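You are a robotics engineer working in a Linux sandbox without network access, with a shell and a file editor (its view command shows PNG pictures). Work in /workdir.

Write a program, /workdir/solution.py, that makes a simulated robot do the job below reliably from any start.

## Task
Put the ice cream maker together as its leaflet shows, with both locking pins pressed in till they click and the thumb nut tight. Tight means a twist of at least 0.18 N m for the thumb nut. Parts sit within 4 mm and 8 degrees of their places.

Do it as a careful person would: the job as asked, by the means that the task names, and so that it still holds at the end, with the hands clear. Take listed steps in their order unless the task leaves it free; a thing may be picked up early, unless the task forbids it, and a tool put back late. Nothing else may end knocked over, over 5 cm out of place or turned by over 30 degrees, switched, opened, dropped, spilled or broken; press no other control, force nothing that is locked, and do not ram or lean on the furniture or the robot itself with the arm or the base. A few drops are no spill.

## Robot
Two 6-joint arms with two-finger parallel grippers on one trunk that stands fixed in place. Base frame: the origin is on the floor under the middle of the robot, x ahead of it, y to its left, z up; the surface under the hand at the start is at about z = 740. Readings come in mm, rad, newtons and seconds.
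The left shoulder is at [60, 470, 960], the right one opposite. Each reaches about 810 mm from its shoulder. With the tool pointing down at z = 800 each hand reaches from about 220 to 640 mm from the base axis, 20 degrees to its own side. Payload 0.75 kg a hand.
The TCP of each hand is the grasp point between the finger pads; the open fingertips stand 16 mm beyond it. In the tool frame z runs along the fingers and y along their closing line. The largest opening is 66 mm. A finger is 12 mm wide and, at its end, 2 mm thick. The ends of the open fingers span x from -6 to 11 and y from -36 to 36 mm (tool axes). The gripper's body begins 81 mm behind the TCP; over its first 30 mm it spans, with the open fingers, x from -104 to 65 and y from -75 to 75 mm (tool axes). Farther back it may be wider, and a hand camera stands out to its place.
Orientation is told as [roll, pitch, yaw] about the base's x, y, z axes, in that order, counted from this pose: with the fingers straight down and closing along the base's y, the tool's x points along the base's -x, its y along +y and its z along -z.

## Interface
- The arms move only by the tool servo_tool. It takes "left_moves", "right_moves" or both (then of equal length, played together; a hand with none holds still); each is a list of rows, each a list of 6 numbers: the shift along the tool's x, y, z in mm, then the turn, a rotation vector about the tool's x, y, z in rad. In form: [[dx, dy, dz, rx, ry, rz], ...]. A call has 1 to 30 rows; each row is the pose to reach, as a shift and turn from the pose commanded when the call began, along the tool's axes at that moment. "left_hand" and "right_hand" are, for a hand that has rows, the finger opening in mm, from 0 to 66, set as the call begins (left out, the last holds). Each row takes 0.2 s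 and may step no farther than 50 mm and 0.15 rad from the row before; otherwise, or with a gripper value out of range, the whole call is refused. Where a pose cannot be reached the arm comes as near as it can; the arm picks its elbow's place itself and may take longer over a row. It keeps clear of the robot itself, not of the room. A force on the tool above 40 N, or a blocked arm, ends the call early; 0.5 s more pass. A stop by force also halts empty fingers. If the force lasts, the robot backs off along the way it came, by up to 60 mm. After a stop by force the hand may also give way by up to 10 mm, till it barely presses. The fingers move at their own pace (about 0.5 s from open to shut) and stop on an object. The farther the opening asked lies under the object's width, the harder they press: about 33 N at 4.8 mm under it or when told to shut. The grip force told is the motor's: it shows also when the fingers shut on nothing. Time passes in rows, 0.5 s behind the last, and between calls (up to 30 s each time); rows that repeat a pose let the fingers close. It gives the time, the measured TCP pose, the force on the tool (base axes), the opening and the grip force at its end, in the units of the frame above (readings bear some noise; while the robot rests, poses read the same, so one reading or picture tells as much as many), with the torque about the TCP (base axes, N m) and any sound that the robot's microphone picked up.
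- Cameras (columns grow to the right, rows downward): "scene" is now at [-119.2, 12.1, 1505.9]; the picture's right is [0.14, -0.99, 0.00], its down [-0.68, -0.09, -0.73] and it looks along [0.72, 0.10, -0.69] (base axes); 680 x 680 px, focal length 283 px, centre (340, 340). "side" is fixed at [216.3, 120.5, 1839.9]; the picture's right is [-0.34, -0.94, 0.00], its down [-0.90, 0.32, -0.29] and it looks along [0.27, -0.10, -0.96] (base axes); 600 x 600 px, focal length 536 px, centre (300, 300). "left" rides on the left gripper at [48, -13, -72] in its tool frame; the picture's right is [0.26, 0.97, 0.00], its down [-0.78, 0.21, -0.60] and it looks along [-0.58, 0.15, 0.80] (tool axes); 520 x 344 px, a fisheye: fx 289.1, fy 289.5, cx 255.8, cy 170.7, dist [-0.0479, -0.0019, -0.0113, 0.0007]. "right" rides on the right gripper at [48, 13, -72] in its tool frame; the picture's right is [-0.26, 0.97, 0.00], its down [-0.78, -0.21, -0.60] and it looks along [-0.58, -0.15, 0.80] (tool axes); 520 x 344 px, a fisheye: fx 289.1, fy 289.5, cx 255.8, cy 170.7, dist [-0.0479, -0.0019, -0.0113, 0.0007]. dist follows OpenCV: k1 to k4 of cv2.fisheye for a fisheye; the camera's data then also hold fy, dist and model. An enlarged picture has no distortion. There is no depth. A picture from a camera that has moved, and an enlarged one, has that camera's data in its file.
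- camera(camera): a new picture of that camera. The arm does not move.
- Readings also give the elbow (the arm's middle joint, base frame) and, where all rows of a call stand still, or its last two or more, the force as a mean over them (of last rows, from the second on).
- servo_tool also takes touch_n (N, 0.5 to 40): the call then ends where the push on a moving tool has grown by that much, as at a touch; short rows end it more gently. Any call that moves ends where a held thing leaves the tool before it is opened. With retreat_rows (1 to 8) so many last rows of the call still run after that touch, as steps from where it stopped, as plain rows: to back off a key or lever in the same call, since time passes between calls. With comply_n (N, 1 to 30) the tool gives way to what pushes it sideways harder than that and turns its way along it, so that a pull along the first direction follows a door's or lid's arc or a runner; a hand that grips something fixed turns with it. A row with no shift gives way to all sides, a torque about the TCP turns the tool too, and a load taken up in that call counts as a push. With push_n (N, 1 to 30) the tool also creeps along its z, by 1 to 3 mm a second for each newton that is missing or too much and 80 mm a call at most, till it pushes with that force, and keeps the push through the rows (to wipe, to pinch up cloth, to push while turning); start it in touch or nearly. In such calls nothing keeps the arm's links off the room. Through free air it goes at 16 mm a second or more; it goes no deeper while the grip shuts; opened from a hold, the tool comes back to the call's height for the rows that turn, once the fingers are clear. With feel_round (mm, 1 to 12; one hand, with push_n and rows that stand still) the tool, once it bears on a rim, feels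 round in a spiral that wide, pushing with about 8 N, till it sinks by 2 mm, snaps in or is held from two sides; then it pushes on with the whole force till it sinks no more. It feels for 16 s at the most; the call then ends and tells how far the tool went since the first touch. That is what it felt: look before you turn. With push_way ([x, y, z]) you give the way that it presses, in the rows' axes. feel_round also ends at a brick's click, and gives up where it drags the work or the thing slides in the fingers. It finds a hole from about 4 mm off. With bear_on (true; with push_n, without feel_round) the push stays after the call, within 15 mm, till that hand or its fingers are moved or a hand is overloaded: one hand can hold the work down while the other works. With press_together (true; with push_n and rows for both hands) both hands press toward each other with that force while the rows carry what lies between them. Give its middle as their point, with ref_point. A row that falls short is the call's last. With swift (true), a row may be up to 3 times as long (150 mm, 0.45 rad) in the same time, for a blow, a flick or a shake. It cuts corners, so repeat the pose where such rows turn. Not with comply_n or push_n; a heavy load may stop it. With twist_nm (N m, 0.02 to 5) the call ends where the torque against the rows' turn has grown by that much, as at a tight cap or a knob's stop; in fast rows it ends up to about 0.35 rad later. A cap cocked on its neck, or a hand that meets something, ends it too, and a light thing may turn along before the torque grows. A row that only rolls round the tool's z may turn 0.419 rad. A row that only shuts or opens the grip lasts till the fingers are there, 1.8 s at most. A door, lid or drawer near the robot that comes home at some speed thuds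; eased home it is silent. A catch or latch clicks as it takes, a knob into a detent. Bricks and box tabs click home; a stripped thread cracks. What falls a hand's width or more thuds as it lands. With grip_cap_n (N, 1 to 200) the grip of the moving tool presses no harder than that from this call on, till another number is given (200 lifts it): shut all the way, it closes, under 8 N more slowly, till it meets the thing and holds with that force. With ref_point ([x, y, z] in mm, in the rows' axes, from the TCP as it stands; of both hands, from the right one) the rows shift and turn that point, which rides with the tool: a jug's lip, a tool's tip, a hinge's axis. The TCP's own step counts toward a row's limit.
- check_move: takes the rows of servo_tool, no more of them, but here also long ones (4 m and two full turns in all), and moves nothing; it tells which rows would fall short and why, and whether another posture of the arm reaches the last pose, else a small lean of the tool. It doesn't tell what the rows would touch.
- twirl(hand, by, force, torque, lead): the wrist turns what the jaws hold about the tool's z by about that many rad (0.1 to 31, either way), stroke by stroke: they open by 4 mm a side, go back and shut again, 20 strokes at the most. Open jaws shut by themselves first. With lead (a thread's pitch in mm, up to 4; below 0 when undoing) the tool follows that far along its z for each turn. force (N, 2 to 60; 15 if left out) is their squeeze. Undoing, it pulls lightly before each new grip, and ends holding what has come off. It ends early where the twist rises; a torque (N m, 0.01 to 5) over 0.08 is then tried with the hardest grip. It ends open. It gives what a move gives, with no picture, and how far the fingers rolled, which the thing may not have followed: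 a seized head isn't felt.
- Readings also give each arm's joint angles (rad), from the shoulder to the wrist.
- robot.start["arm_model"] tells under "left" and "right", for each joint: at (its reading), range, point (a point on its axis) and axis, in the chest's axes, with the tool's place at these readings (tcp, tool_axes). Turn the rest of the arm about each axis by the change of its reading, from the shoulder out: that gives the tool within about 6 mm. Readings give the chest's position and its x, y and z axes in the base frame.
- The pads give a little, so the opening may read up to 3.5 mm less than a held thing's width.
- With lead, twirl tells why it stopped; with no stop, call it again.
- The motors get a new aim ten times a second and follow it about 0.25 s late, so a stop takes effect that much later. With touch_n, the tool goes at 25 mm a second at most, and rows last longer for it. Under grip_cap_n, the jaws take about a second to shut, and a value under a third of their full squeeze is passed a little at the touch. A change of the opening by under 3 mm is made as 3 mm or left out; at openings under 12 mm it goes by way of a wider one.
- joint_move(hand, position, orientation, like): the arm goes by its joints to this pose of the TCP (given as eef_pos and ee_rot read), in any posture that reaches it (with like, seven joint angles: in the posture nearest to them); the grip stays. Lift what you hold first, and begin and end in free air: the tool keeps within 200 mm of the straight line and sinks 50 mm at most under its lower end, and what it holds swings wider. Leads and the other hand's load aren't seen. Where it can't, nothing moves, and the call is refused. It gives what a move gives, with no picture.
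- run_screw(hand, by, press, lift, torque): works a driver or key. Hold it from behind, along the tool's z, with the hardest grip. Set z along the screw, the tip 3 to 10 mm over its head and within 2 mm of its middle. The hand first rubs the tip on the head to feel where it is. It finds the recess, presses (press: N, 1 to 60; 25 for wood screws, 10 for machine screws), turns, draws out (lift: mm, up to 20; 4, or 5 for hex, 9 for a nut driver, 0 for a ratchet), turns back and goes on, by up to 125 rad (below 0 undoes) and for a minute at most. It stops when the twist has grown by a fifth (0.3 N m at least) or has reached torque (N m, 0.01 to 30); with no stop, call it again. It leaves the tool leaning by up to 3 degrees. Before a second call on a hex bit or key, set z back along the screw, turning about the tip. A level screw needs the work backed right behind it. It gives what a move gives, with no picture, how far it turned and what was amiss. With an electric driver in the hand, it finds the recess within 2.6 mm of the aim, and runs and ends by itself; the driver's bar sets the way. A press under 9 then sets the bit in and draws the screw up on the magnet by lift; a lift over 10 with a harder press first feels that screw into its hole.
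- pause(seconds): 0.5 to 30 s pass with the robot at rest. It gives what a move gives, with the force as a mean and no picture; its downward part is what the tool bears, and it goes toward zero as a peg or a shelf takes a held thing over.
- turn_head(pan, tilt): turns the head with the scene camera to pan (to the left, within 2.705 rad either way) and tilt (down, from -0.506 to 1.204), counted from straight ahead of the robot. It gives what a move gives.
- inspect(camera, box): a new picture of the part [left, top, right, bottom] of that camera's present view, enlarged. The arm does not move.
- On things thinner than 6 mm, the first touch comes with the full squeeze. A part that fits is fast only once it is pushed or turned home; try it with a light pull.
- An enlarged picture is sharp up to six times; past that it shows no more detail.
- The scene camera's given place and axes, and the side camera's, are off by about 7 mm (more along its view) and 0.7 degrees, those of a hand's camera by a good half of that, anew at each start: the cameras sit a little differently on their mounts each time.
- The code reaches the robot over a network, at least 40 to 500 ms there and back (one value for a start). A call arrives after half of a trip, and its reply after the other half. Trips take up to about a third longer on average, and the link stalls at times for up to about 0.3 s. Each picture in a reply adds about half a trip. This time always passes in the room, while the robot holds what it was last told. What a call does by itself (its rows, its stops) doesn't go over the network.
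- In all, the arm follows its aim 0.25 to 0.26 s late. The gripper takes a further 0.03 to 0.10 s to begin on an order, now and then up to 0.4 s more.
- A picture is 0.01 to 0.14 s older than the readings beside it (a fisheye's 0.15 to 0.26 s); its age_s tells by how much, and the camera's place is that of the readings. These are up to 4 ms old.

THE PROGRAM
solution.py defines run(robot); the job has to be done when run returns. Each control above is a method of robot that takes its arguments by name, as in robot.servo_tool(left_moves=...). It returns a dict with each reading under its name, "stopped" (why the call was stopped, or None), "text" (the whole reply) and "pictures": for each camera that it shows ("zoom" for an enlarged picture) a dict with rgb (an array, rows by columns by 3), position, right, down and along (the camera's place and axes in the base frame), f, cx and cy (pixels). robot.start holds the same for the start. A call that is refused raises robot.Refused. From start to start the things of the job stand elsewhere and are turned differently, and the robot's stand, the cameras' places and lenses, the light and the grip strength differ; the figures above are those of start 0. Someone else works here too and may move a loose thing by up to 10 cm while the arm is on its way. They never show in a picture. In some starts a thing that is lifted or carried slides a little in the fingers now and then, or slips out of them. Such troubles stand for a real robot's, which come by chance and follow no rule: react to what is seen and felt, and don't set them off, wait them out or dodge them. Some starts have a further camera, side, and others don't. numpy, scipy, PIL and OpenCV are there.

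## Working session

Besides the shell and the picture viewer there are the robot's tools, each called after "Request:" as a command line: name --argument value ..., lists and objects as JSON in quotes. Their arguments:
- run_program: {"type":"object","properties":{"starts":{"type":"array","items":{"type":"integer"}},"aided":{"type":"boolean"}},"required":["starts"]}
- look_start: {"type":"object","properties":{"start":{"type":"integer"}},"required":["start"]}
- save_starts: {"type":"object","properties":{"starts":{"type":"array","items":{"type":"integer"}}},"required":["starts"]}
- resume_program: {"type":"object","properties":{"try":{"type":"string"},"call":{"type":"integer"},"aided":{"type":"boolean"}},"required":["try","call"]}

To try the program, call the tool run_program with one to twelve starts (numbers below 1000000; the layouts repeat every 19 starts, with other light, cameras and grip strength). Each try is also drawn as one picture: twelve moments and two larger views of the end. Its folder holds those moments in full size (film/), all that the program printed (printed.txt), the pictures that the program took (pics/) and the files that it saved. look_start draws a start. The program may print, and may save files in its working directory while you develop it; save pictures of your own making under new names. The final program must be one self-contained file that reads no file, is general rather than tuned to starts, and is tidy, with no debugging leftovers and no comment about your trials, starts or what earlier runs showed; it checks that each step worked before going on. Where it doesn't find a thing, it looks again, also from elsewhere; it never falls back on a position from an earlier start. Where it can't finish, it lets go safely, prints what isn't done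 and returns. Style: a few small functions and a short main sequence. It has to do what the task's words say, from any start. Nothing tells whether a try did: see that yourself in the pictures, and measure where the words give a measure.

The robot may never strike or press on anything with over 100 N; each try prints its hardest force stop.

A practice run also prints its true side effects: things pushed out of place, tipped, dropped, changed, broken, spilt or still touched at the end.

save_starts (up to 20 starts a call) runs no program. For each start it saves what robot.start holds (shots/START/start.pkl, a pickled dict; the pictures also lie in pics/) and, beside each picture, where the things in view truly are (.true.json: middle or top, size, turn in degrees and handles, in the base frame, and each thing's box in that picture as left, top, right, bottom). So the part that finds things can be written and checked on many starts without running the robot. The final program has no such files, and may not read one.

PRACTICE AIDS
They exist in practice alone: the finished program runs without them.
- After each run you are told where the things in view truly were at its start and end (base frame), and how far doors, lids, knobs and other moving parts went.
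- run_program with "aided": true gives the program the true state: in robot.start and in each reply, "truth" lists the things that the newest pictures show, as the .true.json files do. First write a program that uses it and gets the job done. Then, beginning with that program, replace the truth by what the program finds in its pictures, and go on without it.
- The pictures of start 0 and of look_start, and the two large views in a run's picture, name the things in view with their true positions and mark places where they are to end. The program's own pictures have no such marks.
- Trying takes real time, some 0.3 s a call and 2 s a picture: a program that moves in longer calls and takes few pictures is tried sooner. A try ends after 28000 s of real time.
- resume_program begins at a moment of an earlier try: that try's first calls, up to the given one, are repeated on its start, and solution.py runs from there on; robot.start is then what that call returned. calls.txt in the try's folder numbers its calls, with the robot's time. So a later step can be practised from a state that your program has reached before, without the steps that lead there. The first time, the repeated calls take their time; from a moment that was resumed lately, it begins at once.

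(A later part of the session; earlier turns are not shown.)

Request:
run_program --starts '[133,134,136,137,141,144,146,147,148,149,150,151]' --aided true

```text
start 133: the program ran to its end; ended at 2665 s after 1213 calls; force stops 0; side effects: none; picture: runs/031_start133/film.png
truly, at the start (base frame, mm): ice cream tub middle [461.0, 93.0, 818.0], turned -11.0 degrees; ice pack middle [542.0, 445.0, 808.0], turned 0.0 degrees; ice pack middle [629.0, 429.0, 802.0], turned -45.0 degrees; ice pack middle [541.0, 325.0, 808.0], turned 0.0 degrees; ice pack middle [541.0, 265.0, 808.0], turned 0.0 degrees; cream can middle [413.0, -277.0, 803.0], turned 59.0 degrees; dasher middle [560.0, -255.0, 831.0], turned -89.0 degrees; cream can lid middle [492.0, -122.0, 757.0], turned 22.0 degrees; cross bar middle [345.0, 423.0, 764.0], turned 114.0 degrees; hand crank middle [496.0, -248.0, 775.0], turned -96.0 degrees; locking pin middle [466.0, 381.0, 757.0], turned 26.0 degrees; locking pin middle [494.0, 451.0, 756.0], turned 90.0 degrees; thumb nut middle [451.0, 286.0, 754.0], turned 180.0 degrees; cream can tray middle [494.0, -196.0, 753.0], turned -89.0 degrees; ice pack tray middle [457.0, 356.0, 755.0], turned -90.0 degrees
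truly, at the end (base frame, mm): ice cream tub middle [312.0, 20.0, 818.0], turned -3.0 degrees; ice pack middle [274.0, 63.0, 816.0], turned -138.0 degrees; ice pack middle [354.0, 57.0, 816.0], turned -48.0 degrees; ice pack middle [271.0, -18.0, 816.0], turned -48.0 degrees; ice pack middle [348.0, -22.0, 816.0], turned 42.0 degrees; cream can middle [312.0, 20.0, 811.0], turned 88.0 degrees; dasher middle [311.0, 19.0, 843.0], turned -14.0 degrees; cream can lid middle [312.0, 19.0, 873.0], turned 46.0 degrees; cross bar middle [312.0, 19.0, 896.0], turned -3.0 degrees; hand crank middle [283.0, 22.0, 935.0], turned 174.0 degrees; locking pin middle [411.0, 15.0, 894.0], turned 59.0 degrees; locking pin middle [212.0, 26.0, 894.0], turned 24.0 degrees; thumb nut middle [312.0, 19.0, 926.0], turned 61.0 degrees; ice pack tray middle [463.0, 355.0, 755.0], turned -91.0 degrees
PUT ASIDE locking pin
Trying again: the locking pin does not go in
  at call 480
PUT ASIDE locking pin
Trying again: the locking pin does not go in
  at call 648
PUT ASIDE locking pin
Trying again: the locking pin does not go in
  at call 810
PUT ASIDE locking pin
PUT ASIDE locking pin
Trying again: the thumb nut is not where it was
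  at call 1039
calls 1213 pics 263 clock 2664.90 real 5781

start 134: the program ran to its end; ended at 2148 s after 960 calls; force stops 2, the hardest at 40 N; side effects: none; picture: runs/031_start134/film.png
truly, at the start (base frame, mm): ice cream tub middle [488.0, 38.0, 818.0], turned -166.0 degrees; ice pack middle [592.0, 310.0, 802.0], turned -177.0 degrees; ice pack middle [505.0, 335.0, 808.0], turned 0.0 degrees; ice pack middle [505.0, 275.0, 808.0], turned 0.0 degrees; ice pack middle [505.0, 215.0, 808.0], turned 0.0 degrees; cream can middle [489.0, -190.0, 803.0], turned -94.0 degrees; dasher middle [481.0, -310.0, 831.0], turned -94.0 degrees; cream can lid middle [365.0, -176.0, 757.0], turned -94.0 degrees; cross bar middle [358.0, 399.0, 764.0], turned 59.0 degrees; hand crank middle [375.0, -307.0, 775.0], turned 32.0 degrees; locking pin middle [534.0, 375.0, 756.0], turned 47.0 degrees; locking pin middle [620.0, 392.0, 748.0], turned 49.0 degrees; thumb nut middle [415.0, 235.0, 754.0], turned 180.0 degrees; ice pack tray middle [420.0, 305.0, 755.0], turned -90.0 degrees; cream can tray middle [420.0, -245.0, 753.0], turned -94.0 degrees
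truly, at the end (base frame, mm): ice cream tub middle [310.0, -4.0, 818.0], turned -167.0 degrees; ice pack middle [357.0, -34.0, 816.0], turned -122.0 degrees; ice pack middle [261.0, 26.0, 816.0], turned -122.0 degrees; ice pack middle [340.0, 45.0, 816.0], turned -33.0 degrees; ice pack middle [281.0, -51.0, 816.0], turned -32.0 degrees; cream can middle [310.0, -3.0, 811.0], turned -64.0 degrees; dasher middle [310.0, -3.0, 844.0], turned -4.0 degrees; cream can lid middle [311.0, -4.0, 873.0], turned -79.0 degrees; cross bar middle [310.0, -5.0, 896.0], turned -167.0 degrees; hand crank middle [281.0, -6.0, 935.0], turned -176.0 degrees; locking pin middle [213.0, -26.0, 894.0], turned 161.0 degrees; locking pin middle [408.0, 18.0, 894.0], turned 107.0 degrees; thumb nut middle [310.0, -4.0, 926.0], turned -68.0 degrees; ice pack tray middle [416.0, 303.0, 755.0], turned -90.0 degrees
Trying again: the locking pin does not go in
  at call 460
PUT ASIDE locking pin
Trying again: the locking pin is not where it was
  at call 580
Trying again: the locking pin is not where it was
  at call 600
Trying again: the locking pin is not where it was
  at call 615
PUT ASIDE locking pin
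Trying again: the thumb nut is not where it was
  at call 739
calls 960 pics 218 clock 2147.40 real 4919

start 136: the program ran to its end; ended at 1427 s after 765 calls; force stops 0; side effects: none; picture: runs/031_start136/film.png
truly, at the start (base frame, mm): ice cream tub middle [500.0, 34.0, 818.0], turned 11.0 degrees; ice pack middle [431.0, 318.0, 808.0], turned -105.0 degrees; ice pack middle [496.0, 390.0, 808.0], turned 99.0 degrees; ice pack middle [555.0, 275.0, 808.0], turned 0.0 degrees; ice pack middle [555.0, 215.0, 808.0], turned 0.0 degrees; cream can middle [482.0, -202.0, 803.0], turned 2.0 degrees; dasher middle [646.0, -259.0, 825.0], turned -128.0 degrees; cream can lid middle [385.0, -169.0, 757.0], turned -93.0 degrees; cross bar middle [333.0, 396.0, 760.0], turned -72.0 degrees; hand crank middle [402.0, -316.0, 775.0], turned 70.0 degrees; locking pin middle [475.0, 322.0, 757.0], turned -123.0 degrees; locking pin middle [609.0, 367.0, 753.0], turned -14.0 degrees; thumb nut middle [438.0, 262.0, 754.0], turned 91.0 degrees; cream can tray middle [441.0, -237.0, 753.0], turned -93.0 degrees; ice pack tray middle [470.0, 305.0, 755.0], turned -90.0 degrees
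truly, at the end (base frame, mm): ice cream tub middle [319.0, 15.0, 818.0], turned 13.0 degrees; ice pack middle [349.0, 61.0, 816.0], turned 148.0 degrees; ice pack middle [271.0, 44.0, 816.0], turned 58.0 degrees; ice pack middle [289.0, -34.0, 816.0], turned -32.0 degrees; ice pack middle [366.0, -15.0, 816.0], turned 58.0 degrees; cream can middle [318.0, 16.0, 811.0], turned 36.0 degrees; dasher middle [318.0, 16.0, 843.0], turned -180.0 degrees; cream can lid middle [318.0, 15.0, 873.0], turned -84.0 degrees; cross bar middle [318.0, 15.0, 896.0], turned -167.0 degrees; hand crank middle [289.0, 11.0, 935.0], turned -171.0 degrees; locking pin middle [416.0, 37.0, 894.0], turned 72.0 degrees; locking pin middle [221.0, -7.0, 894.0], turned 75.0 degrees; thumb nut middle [318.0, 15.0, 926.0], turned -122.0 degrees
Trying again: the tub is not where it was
  at call 34
PUT ASIDE locking pin
calls 765 pics 162 clock 1427.30 real 3281

start 137: the program ran to its end; ended at 1398 s after 714 calls; force stops 0; side effects: none; picture: runs/031_start137/film.png
truly, at the start (base frame, mm): ice cream tub middle [488.0, 56.0, 818.0], turned -174.0 degrees; ice pack middle [653.0, 375.0, 802.0], turned -146.0 degrees; ice pack middle [470.0, 464.0, 808.0], turned -167.0 degrees; ice pack middle [448.0, 310.0, 808.0], turned 25.0 degrees; ice pack middle [555.0, 265.0, 808.0], turned 0.0 degrees; cream can middle [488.0, -186.0, 803.0], turned 32.0 degrees; dasher middle [636.0, -277.0, 825.0], turned -104.0 degrees; cream can lid middle [363.0, -174.0, 757.0], turned -84.0 degrees; cross bar middle [385.0, 355.0, 765.0], turned -90.0 degrees; hand crank middle [412.0, -288.0, 775.0], turned 159.0 degrees; locking pin middle [559.0, 325.0, 767.0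], turned -97.0 degrees; locking pin middle [503.0, 333.0, 756.0], turned 38.0 degrees; thumb nut middle [553.0, 211.0, 751.0], turned -68.0 degrees; cream can tray middle [429.0, -232.0, 753.0], turned -84.0 degrees; ice pack tray middle [470.0, 355.0, 755.0], turned -90.0 degrees
truly, at the end (base frame, mm): ice cream tub middle [320.0, 9.0, 818.0], turned -171.0 degrees; ice pack middle [366.0, -25.0, 816.0], turned -126.0 degrees; ice pack middle [352.0, 55.0, 816.0], turned 144.0 degrees; ice pack middle [275.0, 40.0, 816.0], turned 54.0 degrees; ice pack middle [288.0, -38.0, 816.0], turned -35.0 degrees; cream can middle [320.0, 10.0, 811.0], turned 64.0 degrees; dasher middle [319.0, 10.0, 844.0], turned -1.0 degrees; cream can lid middle [319.0, 9.0, 873.0], turned -59.0 degrees; cross bar middle [319.0, 8.0, 896.0], turned -170.0 degrees; hand crank middle [290.0, 5.0, 935.0], turned -172.0 degrees; locking pin middle [419.0, 26.0, 894.0], turned 163.0 degrees; locking pin middle [221.0, -7.0, 895.0], turned -162.0 degrees; thumb nut middle [319.0, 9.0, 926.0], turned -154.0 degrees; ice pack tray middle [464.0, 356.0, 755.0], turned -91.0 degrees
FISH OUT
PUT ASIDE locking pin
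Trying again: the locking pin is not where it was
  at call 401
Trying again: the left arm stopped: stopped in row 6 (left hand): the held thing left the tool; the commanded pose is now the measured one
  at call 515
calls 714 pics 155 clock 1397.60 real 2924

start 141: the program ran to its end; ended at 2696 s after 1570 calls; force stops 0; side effects: none; picture: runs/031_start141/film.png
truly, at the start (base frame, mm): ice cream tub middle [416.0, -70.0, 818.0], turned -91.0 degrees; ice pack middle [592.0, 275.0, 802.0], turned 178.0 degrees; ice pack middle [417.0, 225.0, 808.0], turned 179.0 degrees; ice pack middle [505.0, 175.0, 808.0], turned 0.0 degrees; ice pack middle [407.0, 175.0, 808.0], turned -179.0 degrees; cream can middle [485.0, -285.0, 803.0], turned -90.0 degrees; dasher middle [597.0, -330.0, 825.0], turned 15.0 degrees; cream can lid middle [363.0, -267.0, 757.0], turned -38.0 degrees; cross bar middle [335.0, 205.0, 765.0], turned -90.0 degrees; hand crank middle [331.0, -411.0, 775.0], turned 87.0 degrees; locking pin middle [604.0, 202.0, 748.0], turned 135.0 degrees; locking pin middle [415.0, 315.0, 756.0], turned 27.0 degrees; thumb nut middle [503.0, 346.0, 751.0], turned -13.0 degrees; ice pack tray middle [420.0, 205.0, 755.0], turned -90.0 degrees; cream can tray middle [420.0, -345.0, 753.0], turned -90.0 degrees
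truly, at the end (base frame, mm): ice cream tub middle [317.0, -10.0, 818.0], turned -101.0 degrees; ice pack middle [366.0, 21.0, 816.0], turned -56.0 degrees; ice pack middle [270.0, -43.0, 816.0], turned 124.0 degrees; ice pack middle [348.0, -58.0, 816.0], turned 34.0 degrees; ice pack middle [286.0, 35.0, 816.0], turned -146.0 degrees; cream can middle [317.0, -10.0, 811.0], turned -62.0 degrees; dasher middle [318.0, -10.0, 843.0], turned 68.0 degrees; cream can lid middle [318.0, -9.0, 873.0], turned -15.0 degrees; cross bar middle [318.0, -9.0, 896.0], turned 79.0 degrees; hand crank middle [311.0, -38.0, 935.0], turned -104.0 degrees; locking pin middle [298.0, -108.0, 894.0], turned 132.0 degrees; locking pin middle [337.0, 88.0, 894.0], turned -75.0 degrees; thumb nut middle [318.0, -10.0, 926.0], turned 122.0 degrees; cream can tray middle [420.0, -345.0, 753.0], turned -90.0 degrees
Trying again: the locking pin is not where it was
  at call 338
Trying again: the locking pin does not go in
  at call 556
PUT ASIDE locking pin
Trying again: the locking pin does not go in
  at call 691
PUT ASIDE locking pin
Trying again: the locking pin does not go in
  at call 836
PUT ASIDE locking pin
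Trying again: the locking pin does not go in
  at call 1062
PUT ASIDE locking pin
calls 1570 pics 329 clock 2695.90 real 7061

start 144: the program ran to its end; ended at 1751 s after 978 calls; force stops 0; side effects: none; picture: runs/031_start144/film.png
truly, at the start (base frame, mm): ice cream tub middle [507.0, 81.0, 818.0], turned -93.0 degrees; ice pack middle [428.0, 456.0, 808.0], turned 94.0 degrees; ice pack middle [555.0, 385.0, 808.0], turned 0.0 degrees; ice pack middle [555.0, 325.0, 808.0], turned 0.0 degrees; ice pack middle [555.0, 265.0, 808.0], turned 0.0 degrees; cream can middle [493.0, -175.0, 803.0], turned -87.0 degrees; dasher middle [629.0, -149.0, 825.0], turned 39.0 degrees; cream can lid middle [368.0, -176.0, 757.0], turned -87.0 degrees; cross bar middle [385.0, 355.0, 765.0], turned -90.0 degrees; hand crank middle [418.0, -284.0, 775.0], turned 55.0 degrees; locking pin middle [607.0, 373.0, 754.0], turned 19.0 degrees; locking pin middle [606.0, 412.0, 754.0], turned 8.0 degrees; thumb nut middle [477.0, 281.0, 754.0], turned 110.0 degrees; ice pack tray middle [470.0, 355.0, 755.0], turned -90.0 degrees; cream can tray middle [431.0, -238.0, 753.0], turned -87.0 degrees
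truly, at the end (base frame, mm): ice cream tub middle [337.0, 15.0, 818.0], turned -79.0 degrees; ice pack middle [291.0, 47.0, 816.0], turned 57.0 degrees; ice pack middle [369.0, 60.0, 816.0], turned -34.0 degrees; ice pack middle [385.0, -16.0, 816.0], turned 56.0 degrees; ice pack middle [307.0, -34.0, 816.0], turned -34.0 degrees; cream can middle [338.0, 15.0, 811.0], turned -57.0 degrees; dasher middle [338.0, 14.0, 843.0], turned 88.0 degrees; cream can lid middle [338.0, 15.0, 873.0], turned -166.0 degrees; cross bar middle [338.0, 15.0, 896.0], turned 101.0 degrees; hand crank middle [341.0, -14.0, 935.0], turned -83.0 degrees; locking pin middle [317.0, 113.0, 894.0], turned 134.0 degrees; locking pin middle [357.0, -83.0, 895.0], turned 52.0 degrees; thumb nut middle [338.0, 14.0, 926.0], turned 118.0 degrees; ice pack tray middle [473.0, 355.0, 755.0], turned -90.0 degrees
PUT ASIDE locking pin
Trying again: the locking pin is not where it was
  at call 387
Trying again: the thumb nut is not where it was
  at call 603
Trying again: the thumb nut is not where it should be
  at call 696
PUT ASIDE thumb nut
calls 978 pics 220 clock 1751.30 real 4138

start 146: the program ran to its end; ended at 1997 s after 927 calls; force stops 0; side effects: none; picture: runs/031_start146/film.png
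truly, at the start (base frame, mm): ice cream tub middle [489.0, 35.0, 818.0], turned 169.0 degrees; ice pack middle [383.0, 360.0, 808.0], turned 51.0 degrees; ice pack middle [445.0, 307.0, 808.0], turned -76.0 degrees; ice pack middle [505.0, 275.0, 808.0], turned 0.0 degrees; ice pack middle [365.0, 203.0, 808.0], turned 141.0 degrees; cream can middle [457.0, -196.0, 803.0], turned -95.0 degrees; dasher middle [594.0, -232.0, 825.0], turned -65.0 degrees; cream can lid middle [353.0, -156.0, 757.0], turned -36.0 degrees; cross bar middle [294.0, 377.0, 762.0], turned -88.0 degrees; hand crank middle [336.0, -330.0, 775.0], turned -15.0 degrees; locking pin middle [595.0, 318.0, 749.0], turned 138.0 degrees; locking pin middle [454.0, 389.0, 756.0], turned -150.0 degrees; thumb nut middle [394.0, 277.0, 754.0], turned 87.0 degrees; cream can tray middle [387.0, -250.0, 753.0], turned -95.0 degrees; ice pack tray middle [420.0, 305.0, 755.0], turned -90.0 degrees
truly, at the end (base frame, mm): ice cream tub middle [312.0, 10.0, 818.0], turned 172.0 degrees; ice pack middle [345.0, -36.0, 816.0], turned 37.0 degrees; ice pack middle [278.0, 54.0, 816.0], turned -143.0 degrees; ice pack middle [267.0, -26.0, 816.0], turned -53.0 degrees; ice pack middle [356.0, 45.0, 816.0], turned 127.0 degrees; cream can middle [311.0, 9.0, 811.0], turned -76.0 degrees; dasher middle [311.0, 10.0, 843.0], turned -18.0 degrees; cream can lid middle [311.0, 9.0, 873.0], turned -24.0 degrees; cross bar middle [310.0, 9.0, 896.0], turned 172.0 degrees; hand crank middle [282.0, 15.0, 935.0], turned 170.0 degrees; locking pin middle [411.0, -3.0, 894.0], turned 125.0 degrees; locking pin middle [212.0, 24.0, 894.0], turned -116.0 degrees; thumb nut middle [311.0, 10.0, 926.0], turned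 -141.0 degrees; ice pack tray middle [422.0, 305.0, 755.0], turned -90.0 degrees
Trying again: the locking pin does not go in
  at call 489
PUT ASIDE locking pin
PUT ASIDE locking pin
calls 927 pics 196 clock 1996.40 real 4508

start 147: the program ran to its end; ended at 1681 s after 751 calls; force stops 0; side effects: none; picture: runs/031_start147/film.png
truly, at the start (base frame, mm): ice cream tub middle [444.0, -13.0, 818.0], turned -81.0 degrees; ice pack middle [465.0, 280.0, 808.0], turned -89.0 degrees; ice pack middle [403.0, 291.0, 808.0], turned -177.0 degrees; ice pack middle [505.0, 225.0, 808.0], turned 0.0 degrees; ice pack middle [505.0, 165.0, 808.0], turned 0.0 degrees; cream can middle [458.0, -240.0, 803.0], turned -93.0 degrees; dasher middle [579.0, -333.0, 825.0], turned -80.0 degrees; cream can lid middle [301.0, -385.0, 757.0], turned 84.0 degrees; cross bar middle [335.0, 255.0, 765.0], turned -90.0 degrees; hand crank middle [348.0, -320.0, 775.0], turned 171.0 degrees; locking pin middle [399.0, 342.0, 756.0], turned -144.0 degrees; locking pin middle [584.0, 339.0, 748.0], turned -84.0 degrees; thumb nut middle [281.0, 119.0, 751.0], turned 148.0 degrees; cream can tray middle [390.0, -297.0, 753.0], turned -93.0 degrees; ice pack tray middle [420.0, 255.0, 755.0], turned -90.0 degrees; ice cream maker leaflet middle [727.0, 47.0, 873.0], turned -81.0 degrees
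truly, at the end (base frame, mm): ice cream tub middle [368.0, -43.0, 818.0], turned -62.0 degrees; ice pack middle [315.0, -26.0, 816.0], turned -107.0 degrees; ice pack middle [421.0, -60.0, 816.0], turned 73.0 degrees; ice pack middle [384.0, 10.0, 816.0], turned -17.0 degrees; ice pack middle [352.0, -96.0, 816.0], turned -17.0 degrees; cream can middle [368.0, -43.0, 811.0], turned -65.0 degrees; dasher middle [368.0, -42.0, 843.0], turned -64.0 degrees; cream can lid middle [368.0, -43.0, 873.0], turned 6.0 degrees; cross bar middle [368.0, -41.0, 896.0], turned 118.0 degrees; hand crank middle [381.0, -70.0, 932.0], turned -64.0 degrees; locking pin middle [414.0, -131.0, 894.0], turned 166.0 degrees; locking pin middle [321.0, 46.0, 895.0], turned 174.0 degrees; thumb nut middle [368.0, -42.0, 932.0], turned -112.0 degrees; cream can tray middle [390.0, -297.0, 753.0], turned -93.0 degrees
Trying again: the tub is not where it was
  at call 500
PUT ASIDE thumb nut
Trying again: the left hand does not get to its place
  at call 582
Trying again: the left hand does not get to its place
  at call 624
Trying again: the left hand does not get to its place
  at call 663
Trying again: the left hand does not get to its place
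  at call 702
Trying again: the left arm stopped: stopped in row 4 (left hand): the arm was blocked (hand on something outside); the commanded pose is now the measured one
  at call 738
Not fitted: thumb nut
calls 751 pics 174 clock 1678.90 real 3197

start 148: the program ran to its end; ended at 1911 s after 950 calls; force stops 0; side effects: none; picture: runs/031_start148/film.png
truly, at the start (base frame, mm): ice cream tub middle [476.0, 23.0, 818.0], turned -87.0 degrees; ice pack middle [623.0, 296.0, 802.0], turned 66.0 degrees; ice pack middle [656.0, 379.0, 802.0], turned 167.0 degrees; ice pack middle [555.0, 275.0, 808.0], turned 0.0 degrees; ice pack middle [555.0, 215.0, 808.0], turned 0.0 degrees; cream can middle [535.0, -185.0, 803.0], turned -90.0 degrees; dasher middle [535.0, -305.0, 831.0], turned -90.0 degrees; cream can lid middle [410.0, -180.0, 757.0], turned -90.0 degrees; cross bar middle [338.0, 380.0, 761.0], turned -70.0 degrees; hand crank middle [392.0, -272.0, 775.0], turned 78.0 degrees; locking pin middle [556.0, 393.0, 756.0], turned -94.0 degrees; locking pin middle [431.0, 303.0, 756.0], turned 136.0 degrees; thumb nut middle [341.0, 164.0, 751.0], turned 23.0 degrees; ice pack tray middle [470.0, 305.0, 755.0], turned -90.0 degrees; cream can tray middle [470.0, -245.0, 753.0], turned -90.0 degrees
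truly, at the end (base frame, mm): ice cream tub middle [325.0, 7.0, 818.0], turned -77.0 degrees; ice pack middle [373.0, -24.0, 816.0], turned 58.0 degrees; ice pack middle [356.0, 53.0, 816.0], turned 148.0 degrees; ice pack middle [276.0, 36.0, 816.0], turned -122.0 degrees; ice pack middle [297.0, -40.0, 816.0], turned -32.0 degrees; cream can middle [326.0, 8.0, 811.0], turned -61.0 degrees; dasher middle [325.0, 7.0, 843.0], turned -89.0 degrees; cream can lid middle [326.0, 7.0, 873.0], turned -24.0 degrees; cross bar middle [326.0, 7.0, 896.0], turned 103.0 degrees; hand crank middle [330.0, -21.0, 935.0], turned -81.0 degrees; locking pin middle [347.0, -91.0, 894.0], turned 130.0 degrees; locking pin middle [303.0, 104.0, 895.0], turned 69.0 degrees; thumb nut middle [325.0, 7.0, 926.0], turned -71.0 degrees
FISH OUT
Trying again: the locking pin is not well in the hand
  at call 352
PUT ASIDE locking pin
Trying again: the locking pin is not where it was
  at call 470
FISH OUT
PUT ASIDE locking pin
Trying again: the locking pin does not go in
  at call 661
PUT ASIDE locking pin
calls 950 pics 195 clock 1911.00 real 4210

start 149: the program ran to its end; ended at 1688 s after 916 calls; force stops 0; side effects: none; picture: runs/031_start149/film.png
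truly, at the start (base frame, mm): ice cream tub middle [416.0, 28.0, 818.0], turned 157.0 degrees; ice pack middle [603.0, 377.0, 802.0], turned -63.0 degrees; ice pack middle [597.0, 291.0, 802.0], turned 36.0 degrees; ice pack middle [505.0, 275.0, 808.0], turned 0.0 degrees; ice pack middle [505.0, 215.0, 808.0], turned 0.0 degrees; cream can middle [461.0, -209.0, 803.0], turned 52.0 degrees; dasher middle [485.0, -305.0, 831.0], turned -90.0 degrees; cream can lid middle [360.0, -180.0, 757.0], turned -90.0 degrees; cross bar middle [335.0, 305.0, 765.0], turned -90.0 degrees; hand crank middle [337.0, -305.0, 775.0], turned 92.0 degrees; locking pin middle [288.0, 367.0, 756.0], turned -177.0 degrees; locking pin middle [255.0, 344.0, 749.0], turned -69.0 degrees; thumb nut middle [430.0, 265.0, 754.0], turned 81.0 degrees; ice pack tray middle [420.0, 305.0, 755.0], turned -90.0 degrees; cream can tray middle [420.0, -245.0, 753.0], turned -90.0 degrees
truly, at the end (base frame, mm): ice cream tub middle [316.0, 10.0, 818.0], turned 162.0 degrees; ice pack middle [366.0, 33.0, 816.0], turned -64.0 degrees; ice pack middle [265.0, -17.0, 816.0], turned -63.0 degrees; ice pack middle [290.0, 58.0, 816.0], turned 27.0 degrees; ice pack middle [341.0, -42.0, 816.0], turned 27.0 degrees; cream can middle [315.0, 10.0, 811.0], turned 81.0 degrees; dasher middle [314.0, 10.0, 843.0], turned -29.0 degrees; cream can lid middle [314.0, 10.0, 873.0], turned -178.0 degrees; cross bar middle [314.0, 9.0, 896.0], turned 162.0 degrees; hand crank middle [287.0, 20.0, 935.0], turned 159.0 degrees; locking pin middle [410.0, -22.0, 894.0], turned 37.0 degrees; locking pin middle [221.0, 41.0, 895.0], turned -31.0 degrees; thumb nut middle [314.0, 10.0, 926.0], turned -159.0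 degrees; ice pack tray middle [427.0, 300.0, 755.0], turned -89.0 degrees
Trying again: the locking pin does not go in
  at call 469
PUT ASIDE locking pin
PUT ASIDE locking pin
calls 916 pics 196 clock 1687.80 real 4292

start 150: the program ran to its end; ended at 1386 s after 732 calls; force stops 0; side effects: none; picture: runs/031_start150/film.png
truly, at the start (base frame, mm): ice cream tub middle [399.0, 23.0, 818.0], turned 18.0 degrees; ice pack middle [461.0, 405.0, 808.0], turned -105.0 degrees; ice pack middle [596.0, 331.0, 802.0], turned 52.0 degrees; ice pack middle [505.0, 275.0, 808.0], turned 0.0 degrees; ice pack middle [505.0, 215.0, 808.0], turned 0.0 degrees; cream can middle [588.0, -269.0, 797.0], turned 138.0 degrees; dasher middle [483.0, -304.0, 831.0], turned -90.0 degrees; cream can lid middle [359.0, -179.0, 757.0], turned -90.0 degrees; cross bar middle [335.0, 305.0, 765.0], turned -90.0 degrees; hand crank middle [394.0, -295.0, 775.0], turned 90.0 degrees; locking pin middle [218.0, 372.0, 751.0], turned -161.0 degrees; locking pin middle [438.0, 296.0, 756.0], turned 150.0 degrees; thumb nut middle [415.0, 235.0, 754.0], turned 180.0 degrees; cream can tray middle [418.0, -244.0, 753.0], turned -90.0 degrees; ice pack tray middle [420.0, 305.0, 755.0], turned -90.0 degrees
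truly, at the end (base frame, mm): ice cream tub middle [308.0, -7.0, 818.0], turned 14.0 degrees; ice pack middle [259.0, 21.0, 816.0], turned -121.0 degrees; ice pack middle [355.0, -37.0, 816.0], turned 59.0 degrees; ice pack middle [335.0, 41.0, 816.0], turned -31.0 degrees; ice pack middle [278.0, -55.0, 816.0], turned -31.0 degrees; cream can middle [307.0, -7.0, 811.0], turned 169.0 degrees; dasher middle [306.0, -6.0, 844.0], turned 1.0 degrees; cream can lid middle [307.0, -7.0, 873.0], turned -84.0 degrees; cross bar middle [307.0, -8.0, 896.0], turned -166.0 degrees; hand crank middle [278.0, -12.0, 935.0], turned -170.0 degrees; locking pin middle [210.0, -31.0, 894.0], turned 131.0 degrees; locking pin middle [404.0, 17.0, 894.0], turned 96.0 degrees; thumb nut middle [306.0, -7.0, 926.0], turned -86.0 degrees; ice pack tray middle [422.0, 305.0, 755.0], turned -90.0 degrees
Trying again: the tub is not where it was
  at call 56
PUT ASIDE can
PUT ASIDE locking pin
calls 732 pics 152 clock 1385.80 real 3226

start 151: the program ran to its end; ended at 1338 s after 660 calls; force stops 0; side effects: none; picture: runs/031_start151/film.png
truly, at the start (base frame, mm): ice cream tub middle [424.0, 48.0, 818.0], turned -11.0 degrees; ice pack middle [463.0, 381.0, 808.0], turned 127.0 degrees; ice pack middle [608.0, 312.0, 802.0], turned 155.0 degrees; ice pack middle [505.0, 275.0, 808.0], turned 0.0 degrees; ice pack middle [505.0, 215.0, 808.0], turned 0.0 degrees; cream can middle [589.0, -200.0, 797.0], turned -72.0 degrees; dasher middle [458.0, -301.0, 831.0], turned -95.0 degrees; cream can lid middle [343.0, -167.0, 757.0], turned -95.0 degrees; cross bar middle [335.0, 305.0, 765.0], turned -90.0 degrees; hand crank middle [369.0,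 -283.0, 775.0], turned -168.0 degrees; locking pin middle [401.0, 393.0, 756.0], turned -123.0 degrees; locking pin middle [415.0, 305.0, 767.0], turned 180.0 degrees; thumb nut middle [442.0, 244.0, 754.0], turned -42.0 degrees; ice pack tray middle [420.0, 305.0, 755.0], turned -90.0 degrees; cream can tray middle [398.0, -236.0, 753.0], turned -95.0 degrees
truly, at the end (base frame, mm): ice cream tub middle [310.0, 7.0, 818.0], turned -9.0 degrees; ice pack middle [279.0, 53.0, 816.0], turned 36.0 degrees; ice pack middle [356.0, 39.0, 816.0], turned 126.0 degrees; ice pack middle [267.0, -27.0, 816.0], turned -54.0 degrees; ice pack middle [344.0, -39.0, 816.0], turned 36.0 degrees; cream can middle [311.0, 6.0, 811.0], turned -32.0 degrees; dasher middle [310.0, 7.0, 844.0], turned -19.0 degrees; cream can lid middle [310.0, 6.0, 873.0], turned -77.0 degrees; cross bar middle [309.0, 6.0, 896.0], turned 171.0 degrees; hand crank middle [281.0, 11.0, 935.0], turned 170.0 degrees; locking pin middle [409.0, -9.0, 894.0], turned 44.0 degrees; locking pin middle [212.0, 23.0, 894.0], turned 126.0 degrees; thumb nut middle [310.0, 6.0, 926.0], turned 111.0 degrees; ice pack tray middle [419.0, 305.0, 755.0], turned -90.0 degrees
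calls 660 pics 142 clock 1337.80 real 2917
```

```bash
cd /workdir && ls && wc -l src/*.py && cat src/a_geometry.py src/b_shapes.py
```

```text
__pycache__
ba5.pkl
e1.py
e2.py
e3.py
e4.py
old
pics
runs
shots
sol.py
solution.py
src
start0
t1.py
t10.py
t11.py
t12.py
t13.py
t14.py
t2.py
t3.py
t4.py
t5.py
t6.py
t7.py
t8.py
t9.py
tools
   94 src/a_geometry.py
  194 src/b_shapes.py
  170 src/c_pictures.py
   83 src/d_belief.py
  217 src/e_arm.py
  307 src/f_bench.py
  234 src/g_steps.py
  402 src/h_job.py
 1701 total
"""Puts the ice cream maker together.

Parts are found by fitting their shapes to the edges in enlarged pictures. One Kalman filter holds
the poses of all parts and the errors of the arms and cameras. Lengths are in mm, angles in rad,
poses are 4 x 4 matrices, and a small change of pose is a shift followed by a rotation vector.
"""
import contextlib
import itertools

import cv2
import numpy as np
from numpy.linalg import inv, norm
from scipy.spatial.transform import Rotation

X, Y, Z = range(3)
DEG = np.pi / 180
EYE = np.eye(4)
TABLE = 740
rng = np.random.default_rng(1)


class Trouble(Exception):
    """A step did not work."""


# ---------------------------------------------------------------- geometry

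def exp(change):
    change = np.asarray(change, float)
    pose = np.tile(EYE, change.shape[:-1] + (1, 1))
    turns = Rotation.from_rotvec(change[..., 3:].reshape(-1, 3))
    pose[..., :3, :3] = turns.as_matrix().reshape(change.shape[:-1] + (3, 3))
    pose[..., :3, 3] = change[..., :3]
    return pose


def log(pose):
    return np.r_[pose[:3, 3], Rotation.from_matrix(pose[:3, :3]).as_rotvec()]


def shift(x=0, y=0, z=0):
    pose = EYE.copy()
    pose[:3, 3] = x, y, z
    return pose


def turn(axis, angle):
    pose = np.tile(EYE, np.shape(angle) + (1, 1))
    i, j = (axis + 1) % 3, (axis + 2) % 3
    pose[..., i, i] = pose[..., j, j] = np.cos(angle)
    pose[..., j, i], pose[..., i, j] = np.sin(angle), -np.sin(angle)
    return pose


def along(pose, vectors):
    return vectors @ np.swapaxes(pose[..., :3, :3], -1, -2)


def at(pose, points):
    points = np.asarray(points, float)
    return along(pose, points) + (pose[..., None, :3, 3] if points.ndim > 1 else pose[..., :3, 3])


def unit(vectors):
    return vectors / (norm(vectors, axis=-1, keepdims=True) + 1e-12)


def adjoint(pose):
    """Takes a small change from a pose's own axes to those it is given in."""
    R = pose[:3, :3]
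    return np.block([[R, np.cross(pose[:3, 3], R.T).T], [0 * R, R]])


def spread(mm, degrees):
    return np.r_[np.broadcast_to(mm, 3), np.broadcast_to(degrees, 3) * DEG]


def circle(count):
    return np.arange(count) * 2 * np.pi / count


def around(point, radius):
    return np.asarray(point) + radius * np.r_[np.eye(3), -np.eye(3)]


def heading_of(pose):
    return np.arctan2(pose[Y, X], pose[X, X])


def apart(pose, other):
    """The distance between poses, seen from above."""
    return norm((pose - other)[..., :2, 3], axis=-1)


# ---------------------------------------------------------------- shapes

EDGE_STEP = 0.7
CUBE = np.array(list(itertools.product((0, 1), repeat=3)))


def edge(points, tangents, face_a, face_b, radius=0):
    """Rows of point, tangent, the normals of the two faces that meet there, and rounding radius."""
    columns = np.broadcast_arrays(points, tangents, face_a, face_b)
    return np.c_[np.hstack(columns), np.full(len(points), radius)]


def straight_edge(start, end, *faces):
    count = int(norm(end - start) / EDGE_STEP) + 1
    return edge(np.linspace(start, end, count + 2)[1:-1], unit(end - start), *faces)


def ring(radius, z, count, centre=(0, 0)):
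    angles = circle(count)
    return np.c_[radius * np.cos(angles), radius * np.sin(angles), np.full(count, z)] + [*centre, 0]


class Solid:
    """The space behind some planes, and within an upright cylinder if given, less a hole."""

    def __init__(self, planes, skin, edges, disc=None, rounding=0):
        self.planes, self.skin, self.edges = np.array(planes, float), skin, edges
        self.disc, self.rounding, self.hole = disc, rounding, None

    def distance(self, points):
        gap = (points @ self.planes[:, :3].T - self.planes[:, 3]).max(-1)
        if self.disc:
            gap = np.maximum(gap, norm(points[..., :2] - self.disc[:2], axis=-1) - self.disc[2])
        return np.maximum(gap, -self.hole.distance(points)) if self.hole else gap

    def span(self, eye, rays, grow):
        rate = rays @ self.planes[:, :3].T + 1e-12
        cut = (self.planes[:, 3] + grow - self.planes[:, :3] @ eye) / rate
        enter, leave = np.where(rate < 0, cut, 0).max(1), np.where(rate > 0, cut, 1).min(1)
        if self.disc:
            off, length = eye[:2] - self.disc[:2], (rays[:, :2] ** 2).sum(1) + 1e-12
            middle = -rays[:, :2] @ off / length
            half = np.sqrt(np.maximum(middle ** 2 - (off @ off - (self.disc[2] + grow) ** 2) / length, 0))
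            enter, leave = np.maximum(enter, middle - half), np.minimum(leave, middle + half)
        return np.maximum(enter, 0), np.minimum(leave, 1)

    def hides(self, eye, points):
        enter, leave = self.span(eye, points - eye, -0.2 - 0.42 * self.rounding)
        if not self.hole:
            return enter < leave
        hole_enter, hole_leave = self.hole.span(eye, points - eye, 0.2)
        return (enter < leave) & ((hole_enter > enter) | (hole_leave < leave))


def hexahedron(corners, lines="btv", rounding=0, grain=10):
    """A solid from 8 corners in CUBE's order; lines picks its bottom, top and vertical edges."""
    corners, planes, edges = np.array(corners, float), {}, []
    for axis, side in itertools.product(range(3), (0, 1)):
        face = corners[CUBE[:, axis] == side]
        normal = unit(np.cross(face[3] - face[0], face[2] - face[1]))
        normal *= np.sign(normal @ (face.mean(0) - corners.mean(0)))
        planes[axis, side] = np.r_[normal, (face @ normal).max() + rounding]
    for (i, a), (j, b) in itertools.combinations(planes, 2):
        if i != j and ("bt"[b] if j == Z else "v") in lines:
            ends = corners[(CUBE[:, i] == a) & (CUBE[:, j] == b)]
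            edges.append(straight_edge(*ends, planes[i, a][:3], planes[j, b][:3], rounding))
    steps = [np.linspace(0, 1, 2 + int(norm(corners[k] - corners[0]) / grain)) for k in (4, 2, 1)]
    lattice = np.array([p for p in itertools.product(*steps) if min(p) == 0 or max(p) == 1])
    skin = np.where(CUBE, lattice[:, None], 1 - lattice[:, None]).prod(2) @ corners
    skin += rounding * np.sign(skin - corners.mean(0)) * ((lattice == 0) | (lattice == 1))
    return Solid(list(planes.values()), skin, edges, rounding=rounding)


def block(low, high, pose=EYE, lines="btv", rounding=0, grain=10):
    corners = np.where(CUBE, np.subtract(high, rounding), np.add(low, rounding))
    return hexahedron(at(pose, corners), lines, rounding, grain)


def tube(radius, bottom, top, centre=(0, 0), lines="btv"):
    """An upright cylinder; "s" in lines is a smooth top edge, which shows only as an outline."""
    edges, up = [], np.eye(3)[Z]
    out = ring(1, 0, int(2 * np.pi * radius / EDGE_STEP))
    for key, z, face, rounding in (("b", bottom, -up, 0), ("t", top, up, 0), ("s", top, up, 0.01)):
        if key in lines:
            edges.append(edge(radius * out + [*centre, z], np.cross(up, out), out, face, rounding))
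    for side in ring(1, 0, 4) if "v" in lines else ():
        edges.append(straight_edge(np.r_[centre, bottom], np.r_[centre, top], side, np.cross(up, side), radius))
    levels = np.linspace(bottom, top, 2 + int((top - bottom) / 15))
    skin = np.vstack([ring(radius, z, 8 + int(radius / 2), centre) for z in levels])
    return Solid([[0, 0, -1, -bottom], [0, 0, 1, top]], skin, edges, (*centre, radius))


def hollow(solid, hole):
    """Cuts an upright hole through a solid."""
    solid.hole, solid.edges = hole, solid.edges + hole.edges
    hole.planes[abs(hole.planes[:, Z]) > 0.9, 3] += 1000
    return solid


def pipe(radius, bore, bottom, top, centre=(0, 0), lines="btv"):
    return hollow(tube(radius, bottom, top, centre, lines), tube(bore, bottom, top, centre, "t"))


def well(x, y, wall, bottom, top, pose=EYE, lines="t"):
    return hollow(block([-x - wall, -y - wall, bottom], [x + wall, y + wall, top], pose, lines),
                  block([-x, -y, bottom], [x, y, top], pose, "t"))


class Shape:
    """Some solids, and spots within them that show a colour."""

    def __init__(self, solids, colour=None, spots=()):
        self.solids, self.colour, self.spots = solids, colour, np.array(spots, float)
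        self.skin = np.vstack([solid.skin for solid in solids])
        self.edges = np.vstack([np.zeros((0, 13))] + [rows for solid in solids for rows in solid.edges])
        self.rank = np.arange(len(self.edges)) * 0.618034 % 1
        self.low, self.high = self.skin.min(0), self.skin.max(0)
        self.middle, self.radius = (self.low + self.high) / 2, norm(self.high - self.low) / 2

    def distance(self, points):
        return np.min([solid.distance(points) for solid in self.solids], 0)

    def hides(self, eye, points):
        hidden = np.zeros(len(points), bool)
        near = norm(np.cross(unit(points - eye), self.middle - eye), axis=1) < self.radius
        if near.any():
            hidden[near] = np.any([solid.hides(eye, points[near]) for solid in self.solids], 0)
        return hidden


FLOOR, SEAT, HOLE_X, TRAY_FLOOR = 14, 148.3, 100, 6
ENDS = turn(Z, circle(2))
POCKETS = turn(Z, circle(4) + np.pi / 4) @ shift(56) @ turn(Z, np.pi / 2)

TUB = Shape(
    [pipe(88.6, 81.8, 0, 125.5, lines="t"), pipe(40.4, 38.8, FLOOR, 43.5, lines="t"),
     hollow(tube(89.2, 96, 106.5, lines="bt"), tube(85, 0, 1, lines=""))]
    + [well(24.2, 11.3, 3.1, FLOOR, 85.2, pocket) for pocket in POCKETS]
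    + [hollow(block([86.9, -23.1, 102], [112.5, 23.1, SEAT], end), tube(4.6, 0, SEAT, at(end, [HOLE_X, 0, 0])[:2], "t"))
       for end in ENDS]
    + [hexahedron(at(end, [[(86.9, 112.5)[i], side * (inner[k], 23.1)[j], levels[k]] for i, j, k in CUBE]), lines)
       for end in ENDS for side in (-1, 1)
       for inner, levels, lines in (((18.2, 18.2), (SEAT, 153), "v"), ((18.2, 21), (153, 156), "tv"))],
    "red", [[x, y, 140] for x in (-100, 100) for y in (-13, 13)])
PACK = Shape([block([-23, -10, 0], [23, 10, 125], rounding=4.8)],
             "blue", [[x, 0, z] for x in (-17, 17) for z in (10, 45, 80, 115)])
CAN = Shape([pipe(36, 33.65, 0, 114.6)], "grey", ring(22, 114, 6))
DASHER = Shape(
    [tube(5.95, 0, 149.4, lines="tv"), block([-3.9, -3.9, 149.4], [3.9, 3.9, 159.4], lines="tv"),
     tube(2.6, 159.4, 171, lines="tv"), block([-1.9, -24, 41], [1.9, 24, 55])]
    + [block([x, -1.9, 14], [x + 9, 1.9, 84.5], lines="v") for x in (-32, 23)]
    + [block([-32, -1.9, z], [32, 1.9, z + height], turn(Z, yaw))
       for z, height in ((0, 14), (84.5, 12)) for yaw in (0, np.pi / 2)],
    "steel", [*ring(25, 91, 4), [-27, 0, 60], [27, 0, 60], [0, 0, 120], [0, 0, 160]])
LID = Shape([pipe(38.2, 7, 5.5, 8.6, lines="bt"), pipe(15, 7, 8.6, 22), pipe(33, 7, 0, 5.5, lines="")],
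            "grey", ring(28, 8, 6))
BAR = Shape(
    [hollow(block([a, -17.4, 0], [b, 17.4, 11.7], lines=""), tube(radius, 0, 11.7, (x, 0), "t"))
     for a, b, x, radius in ((-111.8, -30, -HOLE_X, 4.8), (-30, 30, 0, 6.3), (30, 111.8, HOLE_X, 4.8))]
    + [hollow(block([-111.8, -17.4, 0], [111.8, 17.4, 11.7]), block([-110, -16, 0], [110, 16, 1], lines="")),
       pipe(16.9, 6.3, 11.7, 18)],
    "red", [[x, y, 8] for x in (-85, -45, 45, 85) for y in (-10, 10)])
PIN = Shape([tube(3, 0, 1, lines="b"), tube(4, 1, 26.1, lines="bv"), tube(10.4, 26.1, 39, lines="bsv"),
             tube(7.7, 39, 42, lines="t")], "black", ring(5, 34, 4))
CRANK = Shape(
    [hollow(block([-10.4, -9.7, 0], [68.3, 9.7, 11.6]), block([-4.3, -4.3, 0], [4.3, 4.3, 11.6], lines="t")),
     tube(11.2, 16, 52, (57.4, 0), "v"), tube(8, 52, 58, (57.4, 0), "t")],
    "red", [[x, 0, 8] for x in (10, 22, 34)])
NUT = Shape([pipe(13.4, 3.4, 8, 17), pipe(8, 3.4, 0, 8, lines="")], "brass", ring(8, 15, 5))
TRAY = [well(126, 126, 4, 0, 11), block([-126, -126, 0], [126, 126, TRAY_FLOOR], lines="", grain=130)]
RACKS = np.array([shift(84.5, y, TRAY_FLOOR) for y in (-90, -30, 30, 90)])
PACK_TRAY = Shape(
    TRAY + [well(24.2, 11.2, 3, 0, 24.8, rack, "tv") for rack in RACKS]
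    + [pipe(9.8, 4.5, 6, 29.7, (-5.5, y), "tv") for y in (0, 70)]
    + [block([-115.5, y - 3.8, 6], [-55.5, y + 3.8, 15.6], lines="t") for y in (-70, 70)])
CAN_TRAY = Shape(TRAY + [pipe(38.5, 33.2, 6, 25, (65.3, -59.7), "tv")])


def taper(levels, side, lines, grain):
    """A stretch of finger between two cross-sections, each z, x from, x to, y from, y to."""
    corners = [[levels[k][1 + i], side * levels[k][3 + j], levels[k][0]] for i, j, k in CUBE]
    return hexahedron(corners, lines, grain=grain)


TIP, KNUCKLE, ROOT = (16, -0.7, 9.1, 0, 2), (-30, -17.9, 18.4, 4.85, 22), (-56, -28, 31, 7.6, 29)
FINGERS = [Shape([taper((KNUCKLE, TIP), side, "tv", 6), taper((ROOT, KNUCKLE), side, "", 14),
                  taper(((-75, -21, 21, 0, 29), ROOT), side, "", 20)]) for side in (-1, 1)]
PALM = Shape([block([-35, -75, -100], [20, 75, -75], lines="", grain=14),
              block([-104, -25, -135], [-35, 25, -88], lines="", grain=16),
              block([20, -35, -100], [65, 35, -78], lines="", grain=16),
              block([38, -24, -82], [60, 24, -64], lines="", grain=24), tube(42, -235, -100, lines="")])
FOREARM = Shape([block([-35, -35, -300], [35, 35, 0], lines="", grain=36)])
```

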